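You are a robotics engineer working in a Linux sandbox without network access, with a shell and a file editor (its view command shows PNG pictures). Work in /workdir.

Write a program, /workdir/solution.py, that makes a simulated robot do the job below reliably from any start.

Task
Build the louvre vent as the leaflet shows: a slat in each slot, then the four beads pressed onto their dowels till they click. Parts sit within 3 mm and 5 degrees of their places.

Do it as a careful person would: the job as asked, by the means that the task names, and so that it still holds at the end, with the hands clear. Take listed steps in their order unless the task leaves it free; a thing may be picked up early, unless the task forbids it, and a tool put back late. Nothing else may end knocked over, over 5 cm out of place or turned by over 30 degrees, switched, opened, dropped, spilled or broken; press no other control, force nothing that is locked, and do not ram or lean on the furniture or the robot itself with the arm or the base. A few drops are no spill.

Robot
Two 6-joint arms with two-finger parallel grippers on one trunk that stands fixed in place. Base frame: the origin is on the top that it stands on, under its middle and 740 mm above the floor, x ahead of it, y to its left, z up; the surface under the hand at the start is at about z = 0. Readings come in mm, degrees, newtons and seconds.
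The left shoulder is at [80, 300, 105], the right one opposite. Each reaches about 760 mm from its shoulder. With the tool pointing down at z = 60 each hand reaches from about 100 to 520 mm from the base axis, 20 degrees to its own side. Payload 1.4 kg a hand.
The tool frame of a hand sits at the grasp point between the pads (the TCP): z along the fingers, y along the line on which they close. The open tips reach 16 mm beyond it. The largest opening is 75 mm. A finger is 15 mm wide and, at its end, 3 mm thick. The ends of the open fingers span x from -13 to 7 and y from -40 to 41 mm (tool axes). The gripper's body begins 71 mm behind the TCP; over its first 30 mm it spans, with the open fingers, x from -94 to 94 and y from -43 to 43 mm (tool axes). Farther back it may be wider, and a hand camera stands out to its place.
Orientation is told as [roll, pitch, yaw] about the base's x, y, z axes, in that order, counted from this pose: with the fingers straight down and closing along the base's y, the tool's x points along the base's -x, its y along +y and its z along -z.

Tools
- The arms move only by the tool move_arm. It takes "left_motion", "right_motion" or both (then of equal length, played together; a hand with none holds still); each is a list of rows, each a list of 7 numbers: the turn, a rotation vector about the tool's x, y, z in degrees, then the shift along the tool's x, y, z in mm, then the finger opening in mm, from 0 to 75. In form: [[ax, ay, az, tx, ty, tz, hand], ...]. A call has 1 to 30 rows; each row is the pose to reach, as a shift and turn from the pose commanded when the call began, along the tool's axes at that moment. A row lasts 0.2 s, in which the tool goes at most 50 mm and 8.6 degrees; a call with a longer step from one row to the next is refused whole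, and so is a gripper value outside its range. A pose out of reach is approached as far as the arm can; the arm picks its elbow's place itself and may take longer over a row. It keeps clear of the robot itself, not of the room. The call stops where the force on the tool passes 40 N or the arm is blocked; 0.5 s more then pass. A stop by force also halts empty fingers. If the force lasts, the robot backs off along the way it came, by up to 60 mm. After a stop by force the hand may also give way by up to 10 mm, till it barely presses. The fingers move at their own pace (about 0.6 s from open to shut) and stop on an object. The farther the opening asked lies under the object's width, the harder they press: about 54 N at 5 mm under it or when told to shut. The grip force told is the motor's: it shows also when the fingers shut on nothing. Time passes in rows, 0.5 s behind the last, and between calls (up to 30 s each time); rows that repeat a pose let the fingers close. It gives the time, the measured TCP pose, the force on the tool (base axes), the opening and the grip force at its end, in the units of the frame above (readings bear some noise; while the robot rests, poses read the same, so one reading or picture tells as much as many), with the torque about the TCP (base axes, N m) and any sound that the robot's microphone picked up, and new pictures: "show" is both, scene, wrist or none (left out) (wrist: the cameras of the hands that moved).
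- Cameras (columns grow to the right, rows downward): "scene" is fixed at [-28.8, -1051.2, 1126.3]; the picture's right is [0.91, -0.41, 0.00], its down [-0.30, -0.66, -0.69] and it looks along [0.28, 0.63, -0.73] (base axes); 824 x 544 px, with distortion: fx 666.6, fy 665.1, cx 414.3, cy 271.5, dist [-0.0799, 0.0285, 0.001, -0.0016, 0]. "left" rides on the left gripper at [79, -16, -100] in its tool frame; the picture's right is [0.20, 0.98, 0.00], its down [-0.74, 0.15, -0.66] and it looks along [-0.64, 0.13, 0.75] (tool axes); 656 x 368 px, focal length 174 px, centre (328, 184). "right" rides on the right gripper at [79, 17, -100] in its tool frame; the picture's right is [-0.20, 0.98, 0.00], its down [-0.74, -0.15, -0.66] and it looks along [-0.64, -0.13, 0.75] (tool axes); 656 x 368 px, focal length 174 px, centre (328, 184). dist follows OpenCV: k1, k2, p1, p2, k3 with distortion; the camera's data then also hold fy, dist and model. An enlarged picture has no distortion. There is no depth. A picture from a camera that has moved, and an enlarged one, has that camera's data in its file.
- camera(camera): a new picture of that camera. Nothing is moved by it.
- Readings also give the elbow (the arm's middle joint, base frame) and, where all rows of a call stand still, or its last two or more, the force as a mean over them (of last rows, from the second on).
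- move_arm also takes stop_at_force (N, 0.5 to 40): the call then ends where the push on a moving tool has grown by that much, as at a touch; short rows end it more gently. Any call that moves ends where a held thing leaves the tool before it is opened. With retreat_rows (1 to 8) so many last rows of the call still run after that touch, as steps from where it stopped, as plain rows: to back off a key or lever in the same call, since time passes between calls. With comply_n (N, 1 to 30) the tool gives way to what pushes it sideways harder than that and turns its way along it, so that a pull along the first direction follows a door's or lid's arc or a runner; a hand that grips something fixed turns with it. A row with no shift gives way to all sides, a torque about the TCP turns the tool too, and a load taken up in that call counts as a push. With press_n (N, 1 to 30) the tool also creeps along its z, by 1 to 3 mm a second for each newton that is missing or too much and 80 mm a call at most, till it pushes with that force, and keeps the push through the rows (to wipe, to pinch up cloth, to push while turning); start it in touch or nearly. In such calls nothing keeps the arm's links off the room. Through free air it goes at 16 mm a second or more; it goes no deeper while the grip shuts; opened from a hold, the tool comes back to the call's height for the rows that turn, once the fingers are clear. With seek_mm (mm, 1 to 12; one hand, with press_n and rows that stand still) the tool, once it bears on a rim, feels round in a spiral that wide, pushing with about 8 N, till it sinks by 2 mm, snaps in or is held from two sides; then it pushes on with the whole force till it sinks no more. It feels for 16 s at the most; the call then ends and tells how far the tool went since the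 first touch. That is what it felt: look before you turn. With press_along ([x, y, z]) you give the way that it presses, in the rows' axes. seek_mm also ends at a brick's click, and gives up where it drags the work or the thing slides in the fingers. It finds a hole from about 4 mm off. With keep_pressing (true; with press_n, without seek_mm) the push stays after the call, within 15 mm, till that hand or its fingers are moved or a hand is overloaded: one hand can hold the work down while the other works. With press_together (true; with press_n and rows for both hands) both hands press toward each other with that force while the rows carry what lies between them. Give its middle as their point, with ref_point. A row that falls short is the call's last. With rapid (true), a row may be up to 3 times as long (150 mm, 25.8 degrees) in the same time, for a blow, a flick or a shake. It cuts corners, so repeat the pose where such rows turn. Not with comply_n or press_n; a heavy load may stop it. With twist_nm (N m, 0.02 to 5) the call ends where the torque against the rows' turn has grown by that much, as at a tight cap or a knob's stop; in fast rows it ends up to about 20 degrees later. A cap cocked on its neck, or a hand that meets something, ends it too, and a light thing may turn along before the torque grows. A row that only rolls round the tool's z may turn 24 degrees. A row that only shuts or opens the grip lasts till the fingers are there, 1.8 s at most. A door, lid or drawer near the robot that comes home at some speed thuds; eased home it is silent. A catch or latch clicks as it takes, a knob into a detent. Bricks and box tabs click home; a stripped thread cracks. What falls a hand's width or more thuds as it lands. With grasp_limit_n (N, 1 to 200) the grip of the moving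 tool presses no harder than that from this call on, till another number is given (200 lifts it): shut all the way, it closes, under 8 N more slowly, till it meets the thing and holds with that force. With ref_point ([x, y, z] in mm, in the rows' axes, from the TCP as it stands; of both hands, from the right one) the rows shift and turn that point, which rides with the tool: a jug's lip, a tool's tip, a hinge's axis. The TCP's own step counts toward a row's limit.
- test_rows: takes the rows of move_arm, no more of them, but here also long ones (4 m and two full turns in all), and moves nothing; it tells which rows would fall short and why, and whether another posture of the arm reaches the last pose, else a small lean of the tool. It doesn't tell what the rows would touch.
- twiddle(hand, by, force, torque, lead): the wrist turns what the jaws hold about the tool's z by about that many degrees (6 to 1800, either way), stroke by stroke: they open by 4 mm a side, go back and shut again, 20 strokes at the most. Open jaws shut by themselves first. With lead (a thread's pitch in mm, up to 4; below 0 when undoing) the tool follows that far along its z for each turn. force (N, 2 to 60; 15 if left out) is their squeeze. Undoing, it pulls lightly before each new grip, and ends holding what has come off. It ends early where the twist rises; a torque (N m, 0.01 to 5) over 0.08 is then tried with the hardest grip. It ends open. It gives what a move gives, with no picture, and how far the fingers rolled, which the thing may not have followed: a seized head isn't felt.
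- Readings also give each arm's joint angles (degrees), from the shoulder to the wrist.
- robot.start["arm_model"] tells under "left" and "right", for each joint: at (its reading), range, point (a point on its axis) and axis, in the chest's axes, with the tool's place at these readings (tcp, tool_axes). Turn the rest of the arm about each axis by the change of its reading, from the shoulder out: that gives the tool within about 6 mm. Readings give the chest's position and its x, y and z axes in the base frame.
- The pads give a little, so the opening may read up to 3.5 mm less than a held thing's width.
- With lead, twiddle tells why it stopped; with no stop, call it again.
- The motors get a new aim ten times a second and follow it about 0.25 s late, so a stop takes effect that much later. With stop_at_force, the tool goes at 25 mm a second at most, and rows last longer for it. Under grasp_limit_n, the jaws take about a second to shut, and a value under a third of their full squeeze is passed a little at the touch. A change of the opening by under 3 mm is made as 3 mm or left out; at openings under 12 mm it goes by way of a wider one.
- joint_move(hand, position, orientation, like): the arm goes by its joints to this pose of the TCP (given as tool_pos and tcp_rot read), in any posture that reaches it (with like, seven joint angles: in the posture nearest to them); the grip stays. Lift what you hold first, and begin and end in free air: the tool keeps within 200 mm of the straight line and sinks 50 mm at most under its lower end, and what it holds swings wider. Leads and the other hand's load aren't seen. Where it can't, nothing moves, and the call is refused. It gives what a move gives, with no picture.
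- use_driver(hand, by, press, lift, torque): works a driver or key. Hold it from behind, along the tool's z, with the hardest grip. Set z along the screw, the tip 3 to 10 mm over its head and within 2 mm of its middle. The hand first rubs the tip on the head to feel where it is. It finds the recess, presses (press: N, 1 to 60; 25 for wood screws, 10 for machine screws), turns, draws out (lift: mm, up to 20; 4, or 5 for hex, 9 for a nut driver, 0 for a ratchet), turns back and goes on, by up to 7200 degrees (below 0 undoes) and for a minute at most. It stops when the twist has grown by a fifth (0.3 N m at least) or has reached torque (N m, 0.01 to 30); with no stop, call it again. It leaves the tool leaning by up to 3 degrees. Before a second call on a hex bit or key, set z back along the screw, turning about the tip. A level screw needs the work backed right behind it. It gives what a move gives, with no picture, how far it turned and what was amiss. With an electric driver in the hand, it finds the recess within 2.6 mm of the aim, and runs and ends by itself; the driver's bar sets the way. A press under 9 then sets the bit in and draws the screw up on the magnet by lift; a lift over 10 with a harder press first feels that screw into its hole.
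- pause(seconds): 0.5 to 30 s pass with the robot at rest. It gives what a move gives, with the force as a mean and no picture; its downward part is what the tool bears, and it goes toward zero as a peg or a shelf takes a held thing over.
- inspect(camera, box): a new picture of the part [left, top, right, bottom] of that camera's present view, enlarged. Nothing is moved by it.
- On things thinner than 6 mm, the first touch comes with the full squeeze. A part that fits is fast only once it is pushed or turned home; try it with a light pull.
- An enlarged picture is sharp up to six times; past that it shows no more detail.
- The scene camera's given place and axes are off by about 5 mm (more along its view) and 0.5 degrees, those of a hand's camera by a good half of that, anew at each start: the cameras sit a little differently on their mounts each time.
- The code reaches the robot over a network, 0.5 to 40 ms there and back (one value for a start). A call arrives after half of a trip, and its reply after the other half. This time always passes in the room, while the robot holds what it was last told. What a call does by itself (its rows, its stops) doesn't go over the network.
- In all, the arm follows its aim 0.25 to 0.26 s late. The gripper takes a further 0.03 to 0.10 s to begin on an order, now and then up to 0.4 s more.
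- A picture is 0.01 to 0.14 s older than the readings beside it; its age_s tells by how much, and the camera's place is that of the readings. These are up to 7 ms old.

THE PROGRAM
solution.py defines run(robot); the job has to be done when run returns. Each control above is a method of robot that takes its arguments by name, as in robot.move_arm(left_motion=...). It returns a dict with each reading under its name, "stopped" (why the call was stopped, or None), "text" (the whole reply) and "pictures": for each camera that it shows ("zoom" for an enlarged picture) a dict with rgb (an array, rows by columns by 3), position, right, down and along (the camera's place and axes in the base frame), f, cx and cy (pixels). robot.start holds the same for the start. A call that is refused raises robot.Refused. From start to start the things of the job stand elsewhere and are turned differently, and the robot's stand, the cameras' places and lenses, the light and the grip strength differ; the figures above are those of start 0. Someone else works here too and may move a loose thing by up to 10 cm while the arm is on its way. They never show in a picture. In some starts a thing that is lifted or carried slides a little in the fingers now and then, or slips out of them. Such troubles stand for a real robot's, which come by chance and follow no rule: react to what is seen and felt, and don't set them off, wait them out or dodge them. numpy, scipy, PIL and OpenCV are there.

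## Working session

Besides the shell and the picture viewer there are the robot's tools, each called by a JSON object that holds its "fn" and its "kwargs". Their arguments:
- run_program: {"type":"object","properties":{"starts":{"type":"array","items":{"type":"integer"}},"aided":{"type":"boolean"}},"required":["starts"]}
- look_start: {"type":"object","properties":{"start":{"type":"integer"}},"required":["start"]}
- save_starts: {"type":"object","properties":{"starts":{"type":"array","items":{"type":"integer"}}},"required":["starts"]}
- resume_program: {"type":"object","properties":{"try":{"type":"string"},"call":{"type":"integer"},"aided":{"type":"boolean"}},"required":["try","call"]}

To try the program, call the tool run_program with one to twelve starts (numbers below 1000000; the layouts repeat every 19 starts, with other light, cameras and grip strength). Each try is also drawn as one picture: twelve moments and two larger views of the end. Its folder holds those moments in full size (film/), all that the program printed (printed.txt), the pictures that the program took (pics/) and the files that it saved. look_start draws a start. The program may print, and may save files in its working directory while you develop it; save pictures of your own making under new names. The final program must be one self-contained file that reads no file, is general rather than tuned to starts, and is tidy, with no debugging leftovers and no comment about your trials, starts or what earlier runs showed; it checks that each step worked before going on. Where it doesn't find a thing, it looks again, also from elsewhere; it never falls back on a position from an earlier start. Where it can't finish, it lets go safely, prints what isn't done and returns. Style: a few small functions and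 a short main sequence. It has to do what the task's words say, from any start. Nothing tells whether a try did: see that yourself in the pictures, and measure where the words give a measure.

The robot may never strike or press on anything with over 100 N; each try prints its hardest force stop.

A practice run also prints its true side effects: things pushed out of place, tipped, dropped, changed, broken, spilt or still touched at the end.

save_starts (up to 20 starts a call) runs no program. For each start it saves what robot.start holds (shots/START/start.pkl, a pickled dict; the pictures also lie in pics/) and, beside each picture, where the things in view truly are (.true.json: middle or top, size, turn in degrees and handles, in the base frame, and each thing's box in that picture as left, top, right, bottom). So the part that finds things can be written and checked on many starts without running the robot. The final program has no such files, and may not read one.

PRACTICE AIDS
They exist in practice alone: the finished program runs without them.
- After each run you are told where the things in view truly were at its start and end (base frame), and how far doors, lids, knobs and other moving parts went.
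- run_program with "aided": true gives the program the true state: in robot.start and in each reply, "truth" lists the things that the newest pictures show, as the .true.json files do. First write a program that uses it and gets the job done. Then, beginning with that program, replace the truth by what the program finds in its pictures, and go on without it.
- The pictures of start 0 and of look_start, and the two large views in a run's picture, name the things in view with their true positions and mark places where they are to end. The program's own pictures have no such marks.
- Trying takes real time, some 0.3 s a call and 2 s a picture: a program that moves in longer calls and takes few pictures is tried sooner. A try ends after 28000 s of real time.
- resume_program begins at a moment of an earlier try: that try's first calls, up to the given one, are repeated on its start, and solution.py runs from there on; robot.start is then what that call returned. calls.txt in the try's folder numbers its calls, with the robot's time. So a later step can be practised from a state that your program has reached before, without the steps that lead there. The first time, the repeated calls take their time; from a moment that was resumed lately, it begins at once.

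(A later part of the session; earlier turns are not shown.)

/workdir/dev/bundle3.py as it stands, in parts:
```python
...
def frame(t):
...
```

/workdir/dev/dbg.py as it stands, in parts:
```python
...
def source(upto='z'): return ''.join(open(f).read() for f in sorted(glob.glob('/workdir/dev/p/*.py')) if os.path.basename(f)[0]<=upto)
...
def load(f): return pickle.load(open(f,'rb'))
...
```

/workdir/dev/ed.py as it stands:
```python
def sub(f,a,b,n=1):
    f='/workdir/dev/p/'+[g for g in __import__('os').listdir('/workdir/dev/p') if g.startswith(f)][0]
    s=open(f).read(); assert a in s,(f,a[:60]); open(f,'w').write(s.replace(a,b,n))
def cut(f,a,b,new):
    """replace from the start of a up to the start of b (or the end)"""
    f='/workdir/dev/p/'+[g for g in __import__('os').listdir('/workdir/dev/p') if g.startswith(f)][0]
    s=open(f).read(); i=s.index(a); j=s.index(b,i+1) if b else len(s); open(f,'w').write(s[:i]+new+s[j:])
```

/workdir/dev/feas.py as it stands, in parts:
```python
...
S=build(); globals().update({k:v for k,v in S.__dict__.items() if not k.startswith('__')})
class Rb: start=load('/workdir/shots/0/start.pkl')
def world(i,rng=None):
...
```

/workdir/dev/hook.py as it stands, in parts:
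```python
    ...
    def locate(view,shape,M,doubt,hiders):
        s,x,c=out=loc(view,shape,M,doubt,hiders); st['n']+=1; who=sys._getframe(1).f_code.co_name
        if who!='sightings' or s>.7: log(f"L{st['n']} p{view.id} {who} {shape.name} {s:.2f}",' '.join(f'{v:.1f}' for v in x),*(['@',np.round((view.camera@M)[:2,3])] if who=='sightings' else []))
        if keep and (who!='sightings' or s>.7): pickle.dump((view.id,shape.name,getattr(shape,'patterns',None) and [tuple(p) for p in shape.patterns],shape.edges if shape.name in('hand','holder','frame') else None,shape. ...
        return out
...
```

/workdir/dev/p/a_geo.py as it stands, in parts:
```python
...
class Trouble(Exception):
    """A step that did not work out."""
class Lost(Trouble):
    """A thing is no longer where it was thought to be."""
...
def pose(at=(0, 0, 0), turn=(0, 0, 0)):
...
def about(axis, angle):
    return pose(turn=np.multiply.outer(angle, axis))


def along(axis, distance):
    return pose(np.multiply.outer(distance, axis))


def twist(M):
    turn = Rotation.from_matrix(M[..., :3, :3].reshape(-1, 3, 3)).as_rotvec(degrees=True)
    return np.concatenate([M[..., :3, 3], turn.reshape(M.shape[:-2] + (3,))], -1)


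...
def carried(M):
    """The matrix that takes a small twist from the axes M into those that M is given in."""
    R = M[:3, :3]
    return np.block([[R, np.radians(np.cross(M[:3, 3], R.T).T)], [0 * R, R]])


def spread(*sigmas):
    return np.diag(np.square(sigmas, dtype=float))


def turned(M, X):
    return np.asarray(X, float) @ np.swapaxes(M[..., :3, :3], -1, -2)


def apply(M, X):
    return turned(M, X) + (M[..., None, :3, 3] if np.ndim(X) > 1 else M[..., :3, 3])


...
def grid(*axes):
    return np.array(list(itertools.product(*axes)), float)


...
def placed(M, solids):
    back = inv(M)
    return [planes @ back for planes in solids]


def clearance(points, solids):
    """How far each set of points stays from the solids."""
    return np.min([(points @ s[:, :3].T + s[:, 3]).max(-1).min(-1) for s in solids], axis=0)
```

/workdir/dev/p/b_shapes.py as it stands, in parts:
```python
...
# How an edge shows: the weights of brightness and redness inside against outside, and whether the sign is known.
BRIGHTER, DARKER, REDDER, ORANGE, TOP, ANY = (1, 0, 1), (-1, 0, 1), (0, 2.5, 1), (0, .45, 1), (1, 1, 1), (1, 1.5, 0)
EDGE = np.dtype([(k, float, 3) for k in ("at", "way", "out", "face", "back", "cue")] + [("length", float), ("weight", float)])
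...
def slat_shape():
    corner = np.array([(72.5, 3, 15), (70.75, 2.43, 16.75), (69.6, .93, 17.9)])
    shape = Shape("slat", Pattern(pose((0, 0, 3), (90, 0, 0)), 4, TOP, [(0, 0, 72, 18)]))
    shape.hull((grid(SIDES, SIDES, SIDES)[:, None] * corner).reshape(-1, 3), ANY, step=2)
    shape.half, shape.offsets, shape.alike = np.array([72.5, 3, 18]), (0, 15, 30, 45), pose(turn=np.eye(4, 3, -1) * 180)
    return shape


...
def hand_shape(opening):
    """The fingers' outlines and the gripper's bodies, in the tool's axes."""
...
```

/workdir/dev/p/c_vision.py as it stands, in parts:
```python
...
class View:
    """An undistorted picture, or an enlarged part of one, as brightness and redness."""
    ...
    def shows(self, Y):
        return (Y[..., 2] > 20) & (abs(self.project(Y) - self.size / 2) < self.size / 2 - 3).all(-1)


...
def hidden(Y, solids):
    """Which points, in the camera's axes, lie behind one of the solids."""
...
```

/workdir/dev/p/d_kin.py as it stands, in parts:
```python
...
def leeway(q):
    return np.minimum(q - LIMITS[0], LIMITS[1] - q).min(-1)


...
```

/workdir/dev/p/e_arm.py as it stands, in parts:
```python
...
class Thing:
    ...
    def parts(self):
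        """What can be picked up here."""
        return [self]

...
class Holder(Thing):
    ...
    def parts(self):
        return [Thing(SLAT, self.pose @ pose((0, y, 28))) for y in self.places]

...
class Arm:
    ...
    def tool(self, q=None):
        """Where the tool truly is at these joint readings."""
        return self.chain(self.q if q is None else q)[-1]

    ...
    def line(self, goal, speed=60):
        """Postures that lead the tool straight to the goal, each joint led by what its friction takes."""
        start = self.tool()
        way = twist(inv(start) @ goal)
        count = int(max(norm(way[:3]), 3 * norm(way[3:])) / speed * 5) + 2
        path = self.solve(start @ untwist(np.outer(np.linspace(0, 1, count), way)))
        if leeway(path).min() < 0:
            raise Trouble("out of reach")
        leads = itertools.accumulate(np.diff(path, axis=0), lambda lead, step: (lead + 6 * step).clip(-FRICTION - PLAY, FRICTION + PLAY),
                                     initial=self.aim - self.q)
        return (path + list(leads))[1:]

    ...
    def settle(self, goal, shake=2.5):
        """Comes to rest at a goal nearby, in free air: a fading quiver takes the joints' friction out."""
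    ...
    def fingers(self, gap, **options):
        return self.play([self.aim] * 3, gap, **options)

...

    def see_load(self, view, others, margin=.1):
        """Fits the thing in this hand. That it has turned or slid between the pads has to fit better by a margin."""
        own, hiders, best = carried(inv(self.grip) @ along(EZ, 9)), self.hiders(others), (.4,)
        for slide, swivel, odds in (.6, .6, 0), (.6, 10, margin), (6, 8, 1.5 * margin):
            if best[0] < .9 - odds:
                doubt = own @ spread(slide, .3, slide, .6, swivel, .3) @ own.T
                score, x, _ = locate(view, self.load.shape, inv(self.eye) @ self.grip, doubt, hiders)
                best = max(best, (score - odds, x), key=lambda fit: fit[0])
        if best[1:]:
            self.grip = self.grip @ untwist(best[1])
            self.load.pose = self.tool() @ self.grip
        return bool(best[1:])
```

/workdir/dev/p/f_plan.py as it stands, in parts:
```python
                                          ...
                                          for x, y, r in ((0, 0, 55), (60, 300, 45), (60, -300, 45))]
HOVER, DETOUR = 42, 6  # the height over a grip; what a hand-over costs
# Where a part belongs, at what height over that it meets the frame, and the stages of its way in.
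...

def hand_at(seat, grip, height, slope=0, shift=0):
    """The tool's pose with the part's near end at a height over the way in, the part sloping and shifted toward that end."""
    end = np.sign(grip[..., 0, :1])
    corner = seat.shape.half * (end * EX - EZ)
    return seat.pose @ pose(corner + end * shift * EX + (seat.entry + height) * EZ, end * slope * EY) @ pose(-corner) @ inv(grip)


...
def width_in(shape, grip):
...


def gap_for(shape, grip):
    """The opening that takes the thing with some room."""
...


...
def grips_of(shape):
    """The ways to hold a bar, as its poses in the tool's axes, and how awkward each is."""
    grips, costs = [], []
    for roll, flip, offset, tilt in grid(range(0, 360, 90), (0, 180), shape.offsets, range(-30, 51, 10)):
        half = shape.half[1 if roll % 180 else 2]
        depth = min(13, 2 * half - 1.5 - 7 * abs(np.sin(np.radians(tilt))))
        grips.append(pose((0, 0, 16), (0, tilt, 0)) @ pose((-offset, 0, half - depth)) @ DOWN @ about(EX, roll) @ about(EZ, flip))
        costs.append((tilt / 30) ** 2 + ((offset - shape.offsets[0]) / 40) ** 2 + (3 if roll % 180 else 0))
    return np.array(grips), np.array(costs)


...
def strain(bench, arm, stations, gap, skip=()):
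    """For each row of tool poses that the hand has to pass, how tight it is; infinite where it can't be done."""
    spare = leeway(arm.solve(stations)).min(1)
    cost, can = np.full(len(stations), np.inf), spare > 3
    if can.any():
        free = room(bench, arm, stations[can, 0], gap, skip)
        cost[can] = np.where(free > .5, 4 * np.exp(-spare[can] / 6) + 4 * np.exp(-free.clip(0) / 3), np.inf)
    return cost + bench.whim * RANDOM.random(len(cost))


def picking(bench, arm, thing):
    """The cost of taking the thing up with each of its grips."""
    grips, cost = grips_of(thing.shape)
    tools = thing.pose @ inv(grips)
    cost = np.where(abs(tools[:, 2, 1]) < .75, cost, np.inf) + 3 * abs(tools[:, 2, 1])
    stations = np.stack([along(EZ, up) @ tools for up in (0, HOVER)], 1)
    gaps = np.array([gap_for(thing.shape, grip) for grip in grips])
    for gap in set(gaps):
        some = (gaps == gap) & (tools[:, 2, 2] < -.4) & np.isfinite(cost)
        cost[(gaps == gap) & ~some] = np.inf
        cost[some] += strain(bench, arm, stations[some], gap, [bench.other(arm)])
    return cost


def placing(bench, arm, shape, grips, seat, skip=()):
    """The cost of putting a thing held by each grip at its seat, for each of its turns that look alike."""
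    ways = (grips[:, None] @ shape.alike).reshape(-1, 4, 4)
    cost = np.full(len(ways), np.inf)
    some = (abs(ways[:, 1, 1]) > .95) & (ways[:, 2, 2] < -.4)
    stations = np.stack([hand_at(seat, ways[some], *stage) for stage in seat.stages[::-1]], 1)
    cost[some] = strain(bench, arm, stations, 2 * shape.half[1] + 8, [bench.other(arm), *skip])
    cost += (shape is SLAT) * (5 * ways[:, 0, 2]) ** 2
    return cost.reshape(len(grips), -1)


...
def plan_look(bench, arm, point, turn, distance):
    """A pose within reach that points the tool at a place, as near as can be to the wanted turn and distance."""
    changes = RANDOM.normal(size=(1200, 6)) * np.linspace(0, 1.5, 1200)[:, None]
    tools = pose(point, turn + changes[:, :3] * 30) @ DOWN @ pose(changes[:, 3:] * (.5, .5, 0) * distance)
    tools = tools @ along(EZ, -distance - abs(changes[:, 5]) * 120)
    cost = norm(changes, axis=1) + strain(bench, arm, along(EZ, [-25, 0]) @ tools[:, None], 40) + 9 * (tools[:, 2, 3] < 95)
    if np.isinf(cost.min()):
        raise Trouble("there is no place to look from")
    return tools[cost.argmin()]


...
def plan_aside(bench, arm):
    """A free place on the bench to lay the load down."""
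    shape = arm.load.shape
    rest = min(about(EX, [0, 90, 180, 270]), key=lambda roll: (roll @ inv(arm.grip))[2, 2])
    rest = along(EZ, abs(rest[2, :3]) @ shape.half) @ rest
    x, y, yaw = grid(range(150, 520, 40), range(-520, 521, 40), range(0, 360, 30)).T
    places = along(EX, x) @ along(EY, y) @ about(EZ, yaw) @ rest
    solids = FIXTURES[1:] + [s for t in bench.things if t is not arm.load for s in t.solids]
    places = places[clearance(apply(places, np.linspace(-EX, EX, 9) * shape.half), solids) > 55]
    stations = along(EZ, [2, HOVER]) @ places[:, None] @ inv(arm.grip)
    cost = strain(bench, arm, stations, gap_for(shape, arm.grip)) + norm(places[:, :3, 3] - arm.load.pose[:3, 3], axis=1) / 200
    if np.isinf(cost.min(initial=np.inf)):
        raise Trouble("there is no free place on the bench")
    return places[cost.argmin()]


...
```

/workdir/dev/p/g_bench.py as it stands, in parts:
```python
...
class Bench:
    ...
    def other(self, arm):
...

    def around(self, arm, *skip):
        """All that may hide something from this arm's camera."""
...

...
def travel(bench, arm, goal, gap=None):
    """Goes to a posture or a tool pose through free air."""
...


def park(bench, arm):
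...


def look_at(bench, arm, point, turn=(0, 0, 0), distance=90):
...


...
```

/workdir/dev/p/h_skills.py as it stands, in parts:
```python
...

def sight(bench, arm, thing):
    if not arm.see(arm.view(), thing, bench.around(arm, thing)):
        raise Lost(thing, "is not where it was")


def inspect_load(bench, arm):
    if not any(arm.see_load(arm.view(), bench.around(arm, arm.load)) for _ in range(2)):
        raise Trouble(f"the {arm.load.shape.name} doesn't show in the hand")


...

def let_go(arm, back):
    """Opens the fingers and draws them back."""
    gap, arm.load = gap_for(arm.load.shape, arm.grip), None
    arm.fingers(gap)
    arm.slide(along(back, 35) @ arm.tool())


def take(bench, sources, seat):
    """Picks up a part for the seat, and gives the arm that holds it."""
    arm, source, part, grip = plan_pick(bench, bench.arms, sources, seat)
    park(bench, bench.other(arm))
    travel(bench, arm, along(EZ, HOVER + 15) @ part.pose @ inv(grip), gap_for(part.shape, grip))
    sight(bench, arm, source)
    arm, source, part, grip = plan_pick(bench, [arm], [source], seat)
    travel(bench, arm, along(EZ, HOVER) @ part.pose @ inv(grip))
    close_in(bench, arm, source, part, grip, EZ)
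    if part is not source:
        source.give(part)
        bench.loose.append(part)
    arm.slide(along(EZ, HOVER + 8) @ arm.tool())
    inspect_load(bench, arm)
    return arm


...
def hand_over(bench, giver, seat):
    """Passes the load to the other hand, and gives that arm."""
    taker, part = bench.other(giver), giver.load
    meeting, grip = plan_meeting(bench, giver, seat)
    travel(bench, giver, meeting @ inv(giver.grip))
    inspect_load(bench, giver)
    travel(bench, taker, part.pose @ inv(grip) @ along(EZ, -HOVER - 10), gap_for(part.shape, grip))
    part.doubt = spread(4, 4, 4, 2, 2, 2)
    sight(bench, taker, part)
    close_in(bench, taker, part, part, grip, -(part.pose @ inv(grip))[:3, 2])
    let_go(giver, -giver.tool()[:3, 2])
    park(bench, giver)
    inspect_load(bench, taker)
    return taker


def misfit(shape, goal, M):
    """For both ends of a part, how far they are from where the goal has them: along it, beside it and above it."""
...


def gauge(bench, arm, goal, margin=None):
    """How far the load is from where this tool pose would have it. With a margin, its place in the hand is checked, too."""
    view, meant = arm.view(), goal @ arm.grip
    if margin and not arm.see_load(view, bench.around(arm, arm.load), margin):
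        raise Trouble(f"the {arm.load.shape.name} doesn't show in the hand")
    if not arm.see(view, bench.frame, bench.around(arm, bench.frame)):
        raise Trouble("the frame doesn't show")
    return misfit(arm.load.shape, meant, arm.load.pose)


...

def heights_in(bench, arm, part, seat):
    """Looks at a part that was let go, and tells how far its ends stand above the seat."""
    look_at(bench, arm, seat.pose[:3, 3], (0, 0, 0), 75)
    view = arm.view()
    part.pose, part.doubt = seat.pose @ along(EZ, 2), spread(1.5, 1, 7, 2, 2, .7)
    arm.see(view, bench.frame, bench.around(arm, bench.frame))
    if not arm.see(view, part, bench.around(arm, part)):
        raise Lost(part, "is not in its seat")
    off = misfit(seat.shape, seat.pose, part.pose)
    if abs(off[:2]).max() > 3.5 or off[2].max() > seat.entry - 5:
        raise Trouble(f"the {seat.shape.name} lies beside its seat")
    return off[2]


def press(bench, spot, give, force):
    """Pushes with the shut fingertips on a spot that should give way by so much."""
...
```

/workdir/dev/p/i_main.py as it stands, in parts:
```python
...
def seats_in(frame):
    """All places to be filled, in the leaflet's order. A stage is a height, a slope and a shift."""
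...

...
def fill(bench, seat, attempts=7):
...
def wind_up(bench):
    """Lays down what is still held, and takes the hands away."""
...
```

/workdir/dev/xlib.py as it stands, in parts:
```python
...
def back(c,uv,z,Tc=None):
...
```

```bash
cd /workdir/dev; python3 - <<'E'
from ed import *
# A: cue
sub('b','BRIGHTER, DARKER, REDDER, ORANGE, TOP, ANY = (1, 0, 1), (-1, 0, 1), (0, 2.5, 1), (0, .45, 1), (1, 1, 1), (1, 1.5, 0)','BRIGHTER, DARKER, REDDER, ORANGE, TOP, ANY = (1, 0, 1), (-1, 0, 1), (0, 2.5, 1), (0, .45, 1), (1, 1, 1), (.45, 2.5, 0)')
sub('b','(0, 15, 30, 45), pose(turn','(0, 15, 30, 45, -20, -40), pose(turn')
# C: reach
sub('f','range(-30, 51, 10)','range(-50, 51, 10)')
sub('f','''def hand_at(seat, grip, height, slope=0, shift=0):
    """The tool's pose with the part's near end at a height over the way in, the part sloping and shifted toward that end."""''','''def hand_at(seat, grip, height, slope=0, shift=0, aside=0):
    """The tool's pose with the part's near end at a height over the way in, the part sloping and shifted toward that end."""''')
sub('f','corner + end * shift * EX + (seat','corner + end * shift * EX + aside * EY + (seat')
sub('f','stations = np.stack([along(EZ, up) @ tools for up in (0, HOVER)], 1)','stations = np.stack([along(EZ, up) @ tools for up in (0, 25)], 1)')
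sub('f','spare > 3','spare > 2')
sub('f','    cost += (shape is SLAT) * (5 * ways[:, 0, 2]) ** 2\n','    cost += (shape is SLAT) * ((5 * ways[:, 0, 2]) ** 2 + ((ways[:, 0, 3] + 10) / 20) ** 4)\n')
sub('e','''        if leeway(path).min() < 0:
            raise Trouble("out of reach")
''','''        path = path[np.cumsum(leeway(path) < 0) == 0]
        if len(path) < 2:
            raise Trouble(f"the {self.side} arm is at the end of its reach")
''')
sub('e','"""Postures that lead the tool straight to the goal, each joint led by what its friction takes."""','"""Postures that lead the tool straight toward the goal as far as it reaches, each joint led by what its friction takes."""')
cut('f','    changes = RANDOM.normal(size=(1200, 6))','    cost = norm(changes','''    changes = RANDOM.normal(size=(1500, 6)) * np.linspace(0, 2, 1500)[:, None]
    tools = pose(point, turn) @ about(EZ, changes[:, 2] * 50) @ pose(turn=changes[:, :3] * (20, 20, 0)) @ DOWN
    tools = tools @ pose(changes[:, 3:] * (.08, .25, 0) * distance) @ along(EZ, -distance - abs(changes[:, 5]) * 80)
''')
E
cat > t14.py <<'E'
from feas import *
rng=np.random.default_rng(2); b=world(11,rng)
for x in (120,190,260,400,520,620):
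    row=''
    for y in (-650,-500,-400,-300,-200,-80,0):
        a=b.arms[1]
        try: T=plan_look(b,a,(x,y,0),(0,0,0),170)
        except Trouble: row+='    x     '; continue
        v=View(Rb.start['pictures']['right']); P=np.array([(x+80*np.cos(t),y+80*np.sin(t),30) for t in np.arange(24)*np.pi/12]); Y=apply(inv(T@a.eye),P)
        ok=v.shows(Y)&~hidden(Y,placed(inv(a.eye),hand_shape(18).solids))
        row+=f' {ok.mean():.2f}/{Y[:,2].mean():3.0f} '
    print(x,row)
E
python3 t14.py; python3 feas.py 4 14 16
```

```text
120  1.00/241  1.00/243  1.00/224     x         x      1.00/241  0.96/240 
190  0.96/237  1.00/238  0.96/239  1.00/261  1.00/241  1.00/239  0.96/238 
260  1.00/253  1.00/238  1.00/242  1.00/246  1.00/238  0.96/239  1.00/248 
400  1.00/244  0.96/248  1.00/244  1.00/248  1.00/242  1.00/264  1.00/258 
520  1.00/248  1.00/245  1.00/253  1.00/247  1.00/243  1.00/249  1.00/242 
620  1.00/295  1.00/296  1.00/259  1.00/285  1.00/272  1.00/260  1.00/288 
4 13 []
14 13 []
16 13 []
```

```bash
cd /workdir/dev; python3 - <<'E'
from ed import *
cut('e','    def see_load(','        if best[1:]:','''    def see_load(self, view, others):
        """Fits the thing in this hand. That it has turned or sunk between the pads has to fit better by some odds."""
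        own, hiders, best = carried(inv(self.grip) @ along(EZ, 9)), self.hiders(others), (.4,)
        for slide, sink, swivel, odds in (2.5, .6, .6, 0), (2.5, .6, 10, .1), (6, 6, 10, .15):
            if best[0] < .9 - odds:
                doubt = own @ spread(slide, .3, sink, .6, swivel, .3) @ own.T
                score, x, _ = locate(view, self.load.shape, inv(self.eye) @ self.grip, doubt, hiders)
                best = max(best, (score - odds, x), key=lambda fit: fit[0])
''')
cut('h','def sight(','def inspect_load','''def sight(bench, arm, thing):
    in_hand = thing is bench.other(arm).load
    if not arm.see(arm.view(), thing, bench.around(arm, thing), least=.4 if in_hand else .7):
        raise Lost(thing, "is not where it was")


''')
cut('h','def let_go(','def take(','''def let_go(arm, back):
    """Opens the fingers and draws them back."""
    arm.load = None
    arm.fingers(max(arm.opening + 11, 18))
    arm.slide(along(back, 35) @ arm.tool())


''')
cut('h','def gauge(','def heights_in','''def gauge(bench, arm, goal, check_grip=False):
    """How far the load is from where this tool pose would have it."""
    view, meant = arm.view(), goal @ arm.grip
    if check_grip and not arm.see_load(view, bench.around(arm, arm.load)):
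        raise Trouble(f"the {arm.load.shape.name} doesn't show in the hand")
    if not arm.see(view, bench.frame, bench.around(arm, bench.frame)):
        raise Trouble("the frame doesn't show")
    return misfit(arm.load.shape, meant, arm.load.pose)


def drops_home(arm, seat):
    """Lets the slat drop its last bit and feels whether it has gone down; if it hasn't, it is held again."""
    part, goal = arm.load, hand_at(seat, arm.grip, *seat.stages[-1])
    just_over = along(seat.pose[:3, 2], SLAT.half[2] + 5 - apply(inv(seat.pose) @ goal, 16 * EZ)[2]) @ goal
    for _ in range(2):
        arm.slide(goal, 20, stop_at_force=20)
        if misfit(SLAT, goal @ arm.grip, part.pose)[2].mean() > 10:
            break
        arm.load = None
        arm.fingers(18)
        arm.slide(just_over, 20)
        arm.fingers(0)
        if arm.opening < 1.5:
            return True
        arm.load = part


def slot_in(bench, arm, seat):
    """Dips the slat's near end into its slot, leans it on the slot's end, then works the other end in."""
    dip, slope, shift = seat.stages[1]
    for height, allowed in zip((13, 7, 4, 3.5, 3, 2.5), (0, 0, 1.2, 1.2, 1.4, 1.8)):
        goal = hand_at(seat, arm.grip, height, slope, shift)
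        arm.slide(goal, 20)
        if (abs(gauge(bench, arm, goal)).T < allowed * np.array([1.5, 1, 2])).all():
            stages = [(height, slope, shift) for height in (1, -1, -3.5, dip)] + [(dip, slope / k, 1.8) for k in (1, 2, 4)]
            for stage in stages + [(dip, .7, 3, 1.5), (dip, 0, 3, -1.5), (dip - 3, 0, 0)]:
                arm.slide(hand_at(seat, arm.grip, *stage), 15, stop_at_force=25)
            return drops_home(arm, seat)


def peg_on(bench, arm, seat):
    """Brings the bead to rest just over its dowels, then wiggles it onto them."""
    for height, allowed in zip((10, 4, 4, 4, 4, 4), (0, .8, .8, 1, 1.2, 1.5)):
        goal = hand_at(seat, arm.grip, height)
        arm.settle(goal)
        if norm(gauge(bench, arm, goal, True)[:2], axis=0).max() < allowed:
            stages = [(-1.5 - k / 4, 0, *turned(about(EZ, 150 * k), min(k, 1.5) * EX)[:2]) for k in range(9)]
            for stage in stages + seat.stages[-1:]:
                goal = hand_at(seat, arm.grip, *stage)
                arm.slide(goal, 15, stop_at_force=25)
            return abs(gauge(bench, arm, goal, True)).max() < 4.5


def offer(bench, arm, seat):
    """Lines the load up with its seat by sight, and lowers it in; or else draws it back."""
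    park(bench, bench.other(arm))
    travel(bench, arm, hand_at(seat, arm.grip, *seat.stages[0]) @ along(EY, -10 * arm.sign))
    gauge(bench, arm, arm.tool(), True)
    try:
        if not (slot_in if seat.shape is SLAT else peg_on)(bench, arm, seat):
            raise Trouble(f"the {seat.shape.name} didn't go in")
    except Trouble:
        height = apply(inv(seat.pose), (arm.tool() @ arm.grip)[:3, 3])[2]
        arm.slide(along(seat.pose[:3, 2], seat.entry + 35 - height) @ arm.tool(), 30)
        raise


''')
E
cat > mock.py <<'E'
"""Kinematic dry run of the planners on true or random layouts."""
from feas import *
import feas
def dry(b,verbose=False):
    st=dict(n=0,ho=0,msgs=[],cost=[])
    def play(self,postures,gap=None,**o):
        self.gap=self.gap if gap is None else gap; self.q=self.aim=self.motors=np.array(postures[-1]); st['n']+=1
        self.opening=self.gap if self.gap else (self.width if hasattr(self,'width') else 0)
        if self.load: self.load.pose=self.tool()@self.grip
        return dict(stopped=None)
    S.Arm.play=play; S.Arm.view=lambda *a:None; S.Arm.see=lambda *a,**k:1; S.Arm.see_load=lambda *a:True
    if not hasattr(S,'_ci'): S._ci,S._ho=S.close_in,S.hand_over
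    def close_in(bench,arm,source,part,grip,back): arm.width=width_in(part.shape,grip); S._ci(bench,arm,source,part,grip,back)
    def ho(*a): st['ho']+=1; return S._ho(*a)
    def dh(arm,seat): arm.slide(hand_at(seat,arm.grip,*seat.stages[-1])); st['cost'].append((arm.side[0],int(round(np.degrees(np.arcsin(arm.grip[0,2])))),int(round(-arm.grip[0,3])))); return True
    def drive(bench,arm,part,seat,clicks):
        look_at(bench,arm,seat.pose[:3,3],(0,0,0),75)
        if seat.shape is not SLAT: press(bench,seat.pose@along(EZ,7),1,25)
    S.close_in,S.hand_over,S.drops_home,S.drive_home=close_in,ho,dh,drive
    S.print=lambda *a: st['msgs'].append(' '.join(map(str,a)))
    for a in b.arms: a.opening=a.gap=50; a.__dict__.pop('width',0)
    k=-1
    try:
        for k,seat in enumerate(seats_in(b.frame.pose)): fill(b,seat)
        k=13
    except Trouble as e: st['msgs'].append('FAILED '+str(e))
    wind_up(b)
    return k,st
def shuffle(b,rng,d=100):
    for t in b.loose:
        for _ in range(50):
            if (abs(apply(inv(b.frame.pose),t.pose[:3,3]))<(65,165,30)).all(): break
            u=rng.normal(size=2); M=pose((*(u/norm(u)*rng.uniform(0,d)),0))@t.pose@about(EZ,rng.uniform(-20,20)); P=apply(M,t.shape.edges['at'][::3])
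            if clearance(P,FIXTURES[1:]+[s for o in b.things if o is not t for s in o.solids])>25 and P[:,0].min()>100 and P[:,0].max()<690 and min(norm(M[:2,3]-(60,300)),norm(M[:2,3]-(60,-300)))<545: t.pose=M; break
if __name__=='__main__':
    for i in map(int,sys.argv[1:]):
        t0=time.time(); rng=np.random.default_rng(i); b=world(i,rng)
        if i>=19: shuffle(b,rng)
        k,st=dry(b); c=collections.Counter(st['cost'])
        print(i,k,'ho',st['ho'],f'{time.time()-t0:.0f}s',dict(c),dict(collections.Counter(st['msgs'])),[(t.shape.name,twist(t.pose)[[0,1,5]].round().tolist()) for t in b.loose if t.parts()] if k<13 else '',flush=True)
E
(timeout 560 python3 mock.py 4 5 11 13 0 1 2 3 6 7 > /tmp/f1 2>&1 & timeout 560 python3 mock.py 14 16 8 9 10 12 15 17 18 > /tmp/f2 2>&1; wait); cat /tmp/f1 /tmp/f2 | cut -c1-400
```

```text
4 0 ho 0 4s {} {"Trying again: the slat didn't go in": 6, "FAILED the slat didn't go in": 1} [('holder', [188.0, 273.0, -6.0]), ('holder', [227.0, -468.0, -17.0]), ('long bead', [433.0, -102.0, -89.0]), ('long bead', [484.0, -95.0, -90.0]), ('short bead', [513.0, 283.0, -123.0]), ('short bead', [413.0, -444.0, -143.0]), ('slat', [470.0, -520.0, -150.0])]
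5 0 ho 0 5s {} {"Trying again: the slat didn't go in": 6, "FAILED the slat didn't go in": 1} [('holder', [312.0, 141.0, -16.0]), ('holder', [205.0, -577.0, 27.0]), ('long bead', [475.0, -151.0, -94.0]), ('long bead', [533.0, -250.0, -90.0]), ('short bead', [550.0, 173.0, -47.0]), ('short bead', [505.0, -569.0, 162.0]), ('slat', [150.0, 120.0, 90.0])]
11 0 ho 0 5s {} {"Trying again: the slat didn't go in": 6, "FAILED the slat didn't go in": 1} [('holder', [243.0, 221.0, 13.0]), ('holder', [186.0, -399.0, -10.0]), ('long bead', [480.0, 4.0, -89.0]), ('long bead', [533.0, -100.0, -90.0]), ('short bead', [206.0, 397.0, 180.0]), ('short bead', [413.0, -442.0, 70.0]), ('slat', [470.0, -520.0, -120.0])]
Traceback (most recent call last):
  File "/tmp/sol_5566.py", line 1219, in wind_up
    step(bench, arm)
    ~~~~^^^^^^^^^^^^
  File "/tmp/sol_5566.py", line 1019, in set_aside
    part, place = arm.load, plan_aside(bench, arm)
                            ~~~~~~~~~~^^^^^^^^^^^^
  File "/tmp/sol_5566.py", line 798, in plan_aside
    raise Trouble("there is no free place on the bench")
sol.Trouble: there is no free place on the bench

During handling of the above exception, another exception occurred:

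Traceback (most recent call last):
  File "/workdir/dev/mock.py", line 39, in <module>
    k,st=dry(b); c=collections.Counter(st['cost'])
         ~~~^^^
  File "/workdir/dev/mock.py", line 27, in dry
    wind_up(b)
    ~~~~~~~^^^
  File "/tmp/sol_5566.py", line 1220, in wind_up
    except (Trouble, bench.robot.Refused) as trouble:
                     ^^^^^^^^^^^^^^^^^^^
AttributeError: type object 'Rb' has no attribute 'Refused'
14 0 ho 0 5s {} {"Trying again: the slat didn't go in": 6, "FAILED the slat didn't go in": 1} [('holder', [334.0, 339.0, 23.0]), ('holder', [211.0, -354.0, 20.0]), ('long bead', [475.0, -51.0, -90.0]), ('long bead', [518.0, -26.0, -89.0]), ('short bead', [605.0, 314.0, -117.0]), ('short bead', [473.0, -426.0, -15.0]), ('slat', [430.0, -320.0, 0.0])]
16 0 ho 0 5s {} {"Trying again: the slat didn't go in": 6, "FAILED the slat didn't go in": 1} [('holder', [260.0, 291.0, -5.0]), ('holder', [207.0, -398.0, 20.0]), ('long bead', [435.0, 33.0, -89.0]), ('long bead', [487.0, -39.0, -91.0]), ('short bead', [384.0, 455.0, 22.0]), ('short bead', [449.0, -390.0, 39.0]), ('slat', [470.0, -520.0, 60.0])]
8 0 ho 0 6s {} {"Trying again: the slat didn't go in": 6, "FAILED the slat didn't go in": 1} [('holder', [254.0, 293.0, -14.0]), ('holder', [294.0, -406.0, -11.0]), ('long bead', [484.0, 44.0, -95.0]), ('long bead', [150.0, -520.0, -30.0]), ('short bead', [531.0, 334.0, -147.0]), ('short bead', [556.0, -287.0, 170.0]), ('slat', [150.0, -40.0, 90.0])]
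9 0 ho 0 4s {} {"Trying again: the slat didn't go in": 6, "FAILED the slat didn't go in": 1} [('holder', [284.0, 337.0, -11.0]), ('holder', [234.0, -407.0, -9.0]), ('long bead', [481.0, -30.0, -91.0]), ('long bead', [532.0, -111.0, -91.0]), ('short bead', [462.0, 295.0, 30.0]), ('short bead', [503.0, -354.0, -151.0]), ('slat', [390.0, -520.0, -150.0])]
10 0 ho 0 4s {} {"Trying again: the slat didn't go in": 6, "FAILED the slat didn't go in": 1} [('holder', [281.0, 311.0, 25.0]), ('holder', [243.0, -404.0, -14.0]), ('long bead', [475.0, -71.0, -96.0]), ('long bead', [533.0, -50.0, -90.0]), ('short bead', [469.0, 304.0, 120.0]), ('short bead', [576.0, -342.0, -13.0]), ('slat', [390.0, -400.0, 90.0])]
Traceback (most recent call last):
  File "/tmp/sol_5567.py", line 1219, in wind_up
    step(bench, arm)
    ~~~~^^^^^^^^^^^^
  File "/tmp/sol_5567.py", line 1019, in set_aside
    part, place = arm.load, plan_aside(bench, arm)
                            ~~~~~~~~~~^^^^^^^^^^^^
  File "/tmp/sol_5567.py", line 798, in plan_aside
    raise Trouble("there is no free place on the bench")
sol.Trouble: there is no free place on the bench

During handling of the above exception, another exception occurred:

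Traceback (most recent call last):
  File "/workdir/dev/mock.py", line 39, in <module>
    k,st=dry(b); c=collections.Counter(st['cost'])
         ~~~^^^
  File "/workdir/dev/mock.py", line 27, in dry
    wind_up(b)
    ~~~~~~~^^^
  File "/tmp/sol_5567.py", line 1220, in wind_up
    except (Trouble, bench.robot.Refused) as trouble:
                     ^^^^^^^^^^^^^^^^^^^
AttributeError: type object 'Rb' has no attribute 'Refused'
```

```bash
cd /workdir/dev; python3 - <<'E'
from ed import *
cut('f','    x, y, yaw = grid(range(150, 520, 40)','    if np.isinf(cost.min(initial','''    x, y, yaw = grid(range(140, 560, 30), range(-600, 601, 30), range(0, 360, 30)).T
    places = along(EX, x) @ along(EY, y) @ about(EZ, yaw) @ rest
    solids = FIXTURES[1:] + [s for t in bench.things if t is not arm.load for s in t.solids]
    free = clearance(apply(places, np.linspace(-EX, EX, 9) * shape.half), solids)
    places, free = places[free > 35], free[free > 35]
    cost = strain(bench, arm, along(EZ, [2, HOVER]) @ places[:, None] @ inv(arm.grip), gap_for(shape, arm.grip))
    cost += norm(places[:, :3, 3] - arm.load.pose[:3, 3], axis=1) / 200 + 150 / free
''')
E
sed -i "s/^class Rb: start=load('\/workdir\/shots\/0\/start.pkl')/class Rb: start=load('\/workdir\/shots\/0\/start.pkl'); Refused=KeyError/" feas.py
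sed -i "s/^    S.Arm.play=play;/    S.FRICTION=S.PLAY=np.zeros(6); S.Arm.play=play;/" mock.py
(timeout 570 python3 mock.py 4 5 11 13 0 1 2 3 6 7 > /tmp/f1 2>&1 & timeout 570 python3 mock.py 14 16 8 9 10 12 15 17 18 > /tmp/f2 2>&1; wait); cat /tmp/f1 /tmp/f2 | cut -c1-400 | tail -30
```

```text
4 13 ho 5 51s {('r', 0, 0): 7, ('r', 0, 15): 2} {} 
5 13 ho 3 41s {('r', -20, -2): 1, ('r', -10, 14): 1, ('r', -10, -1): 2, ('r', 0, 0): 5} {} 
11 13 ho 4 49s {('r', 0, 0): 4, ('r', -10, 14): 1, ('r', 0, 15): 2, ('r', 10, -19): 2} {'Trying again: the right arm is at the end of its reach': 2} 
13 13 ho 5 44s {('r', 0, 0): 8, ('r', 10, 1): 1} {} 
0 13 ho 5 48s {('r', -10, -1): 1, ('r', 0, 0): 3, ('r', 0, 15): 5} {} 
1 13 ho 3 47s {('r', 0, 0): 8, ('r', 10, 1): 1} {} 
2 13 ho 5 52s {('r', 0, 0): 9} {} 
3 13 ho 0 44s {('r', 0, 0): 4, ('l', -20, 12): 1, ('l', -20, -2): 1, ('l', -10, 14): 1, ('l', -10, -1): 2} {} 
6 13 ho 0 38s {('r', 0, 0): 4, ('l', -10, -1): 3, ('l', 0, 15): 2} {'Trying again: the left arm is at the end of its reach': 2} 
7 13 ho 5 42s {('r', 0, 0): 9} {} 
14 13 ho 7 48s {('r', 0, 0): 7, ('r', 0, 15): 1, ('r', 10, -19): 1} {} 
16 13 ho 5 58s {('r', 0, 0): 8, ('r', 20, -17): 1} {} 
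8 13 ho 5 45s {('r', 0, 0): 4, ('r', 0, 15): 5} {} 
9 13 ho 5 40s {('r', 0, 0): 9} {} 
10 13 ho 5 43s {('r', 0, 0): 9} {} 
12 7 ho 0 31s {('r', -10, -1): 1, ('r', 0, 0): 3, ('r', 0, 15): 2, ('r', -10, 14): 1} {'Trying again: the right arm is at the end of its reach': 6, 'FAILED the right arm is at the end of its reach': 1} [('holder', [246.0, 144.0, 8.0]), ('long bead', [425.0, -164.0, -94.0]), ('long bead', [483.0, -216.0, -90.0]), ('short bead', [270.0, 331.0, 171.0]), ('short bead', [517.0, -470.0, -11.0])]
15 13 ho 4 43s {('r', 0, 0): 9} {} 
17 13 ho 5 52s {('r', 0, 0): 7, ('r', 0, 15): 2} {} 
18 13 ho 4 49s {('r', 0, 0): 8, ('r', 10, 1): 1} {} 
```

```bash
cd /workdir/dev; python3 - <<'E'
from ed import *
sub('f','((ways[:, 0, 3] + 10) / 20) ** 4)','14 * (abs(ways[:, 0, 3] + 15) > 23))')
sub('f','stations = np.stack([along(EZ, up) @ tools for up in (0, 25)], 1)','stations = np.stack([tools, along(EZ, 25) @ tools, tools @ along(EZ, -HOVER)], 1)')
sub('f','HOVER, DETOUR = 42, 6  # the height over a grip; what a hand-over costs','HOVER, DETOUR = 50, 6  # how far from a grip the hand first looks; what a hand-over costs')
cut('h','def close_in(','def let_go(','''def close_in(bench, arm, source, part, grip):
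    """Comes at a part by sight of what it is in, and shuts the fingers on it; or else draws back."""
    def tool_at(distance):
        return source.pose @ hold @ along(EZ, -distance)
    hold, gap = inv(source.pose) @ part.pose @ inv(grip), gap_for(part.shape, grip)
    arm.slide(tool_at(26), gap=gap)
    sight(bench, arm, source)
    arm.settle(tool_at(22))
    if not arm.slide(tool_at(0), 25, stop_at_force=20)["stopped"]:
        arm.settle(tool_at(0), 1.5)
        arm.fingers(0)
        if -4.5 < arm.opening - width_in(part.shape, grip) < 2.5:
            arm.load, arm.grip = part, grip
            return
        arm.fingers(max(gap, arm.opening + 8))
    arm.slide(tool_at(HOVER))
    raise Lost(source, "couldn't be gripped")


''')
sub('h','travel(bench, arm, along(EZ, HOVER + 15) @ part.pose @ inv(grip), gap_for(part.shape, grip))','travel(bench, arm, part.pose @ inv(grip) @ along(EZ, -HOVER), gap_for(part.shape, grip))')
sub('h','travel(bench, arm, along(EZ, HOVER) @ part.pose @ inv(grip))\n    close_in(bench, arm, source, part, grip, EZ)','travel(bench, arm, part.pose @ inv(grip) @ along(EZ, -HOVER))\n    close_in(bench, arm, source, part, grip)')
sub('h','arm.slide(along(EZ, HOVER + 8) @ arm.tool())','arm.slide(along(EZ, HOVER) @ arm.tool())')
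sub('h','along(EZ, -HOVER - 10), gap_for','along(EZ, -HOVER), gap_for')
sub('h','close_in(bench, taker, part, part, grip, -(part.pose @ inv(grip))[:3, 2])','close_in(bench, taker, part, part, grip)')
E
sed -i "s/def close_in(bench,arm,source,part,grip,back): arm.width=width_in(part.shape,grip); S._ci(bench,arm,source,part,grip,back)/def close_in(bench,arm,source,part,grip): arm.width=width_in(part.shape,grip); S._ci(bench,arm,source,part,grip)/" mock.py
(timeout 570 python3 mock.py 12 6 11 4 19 20 21 22 23 24 25 > /tmp/f1 2>&1 & timeout 570 python3 mock.py 14 16 26 27 28 29 30 31 32 33 34 > /tmp/f2 2>&1; wait); cat /tmp/f1 /tmp/f2 | cut -c1-400 | tail -30
```

```text
12 13 ho 2 44s {('r', -10, -1): 2, ('r', 0, 0): 5, ('r', 0, 15): 1, ('r', -10, 29): 1} {} 
6 13 ho 0 37s {('r', 0, 0): 4, ('l', -10, -1): 5} {} 
11 13 ho 7 47s {('r', 0, 0): 7, ('r', -10, 29): 1, ('r', -20, 26): 1} {} 
4 13 ho 5 51s {('r', 0, 0): 9} {} 
19 11 ho 32 84s {('r', -10, -1): 1, ('r', 0, 0): 6, ('r', -20, 12): 1, ('r', 0, 15): 1} {'Trying again: no hand gets a fit grip on the short bead': 6, 'FAILED no hand gets a fit grip on the short bead': 1} [('short bead', [500.0, 360.0, 120.0]), ('short bead', [490.0, -578.0, 53.0])]
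20 13 ho 4 50s {('r', 0, 0): 9} {} 
21 13 ho 5 57s {('r', 0, 0): 9} {} 
22 13 ho 0 44s {('r', 0, 0): 4, ('l', -20, -2): 2, ('l', -10, 14): 1, ('l', -10, -1): 2} {} 
23 13 ho 4 43s {('r', 0, 0): 6, ('r', 10, 1): 1, ('r', 0, 15): 2} {} 
24 13 ho 3 35s {('r', -10, -1): 4, ('r', 0, 0): 3, ('r', 10, 1): 1, ('r', 0, 15): 1} {} 
25 13 ho 0 31s {('r', 0, 0): 4, ('l', -10, -1): 3, ('l', -10, 14): 1, ('l', -20, 12): 1} {} 
14 13 ho 9 51s {('r', 0, 0): 4, ('r', 0, 15): 5} {} 
16 13 ho 7 57s {('r', 0, 0): 9} {} 
26 13 ho 5 43s {('r', 0, 0): 7, ('r', 0, 15): 2} {} 
27 13 ho 5 43s {('r', 0, 0): 9} {} 
28 13 ho 5 44s {('r', 0, 0): 8, ('r', 0, 15): 1} {} 
29 13 ho 5 46s {('r', 0, 0): 9} {} 
30 13 ho 5 47s {('r', 0, 0): 7, ('r', 0, 15): 2} {} 
31 13 ho 2 44s {('r', -10, -1): 5, ('r', -10, 14): 1, ('r', 10, 1): 1, ('r', 0, 0): 2} {} 
32 13 ho 5 47s {('r', 0, 0): 9} {} 
33 13 ho 7 45s {('r', 0, 0): 5, ('r', 10, 1): 1, ('r', 0, 15): 3} {} 
34 13 ho 5 37s {('r', 0, 0): 8, ('r', -10, -1): 1} {} 
```

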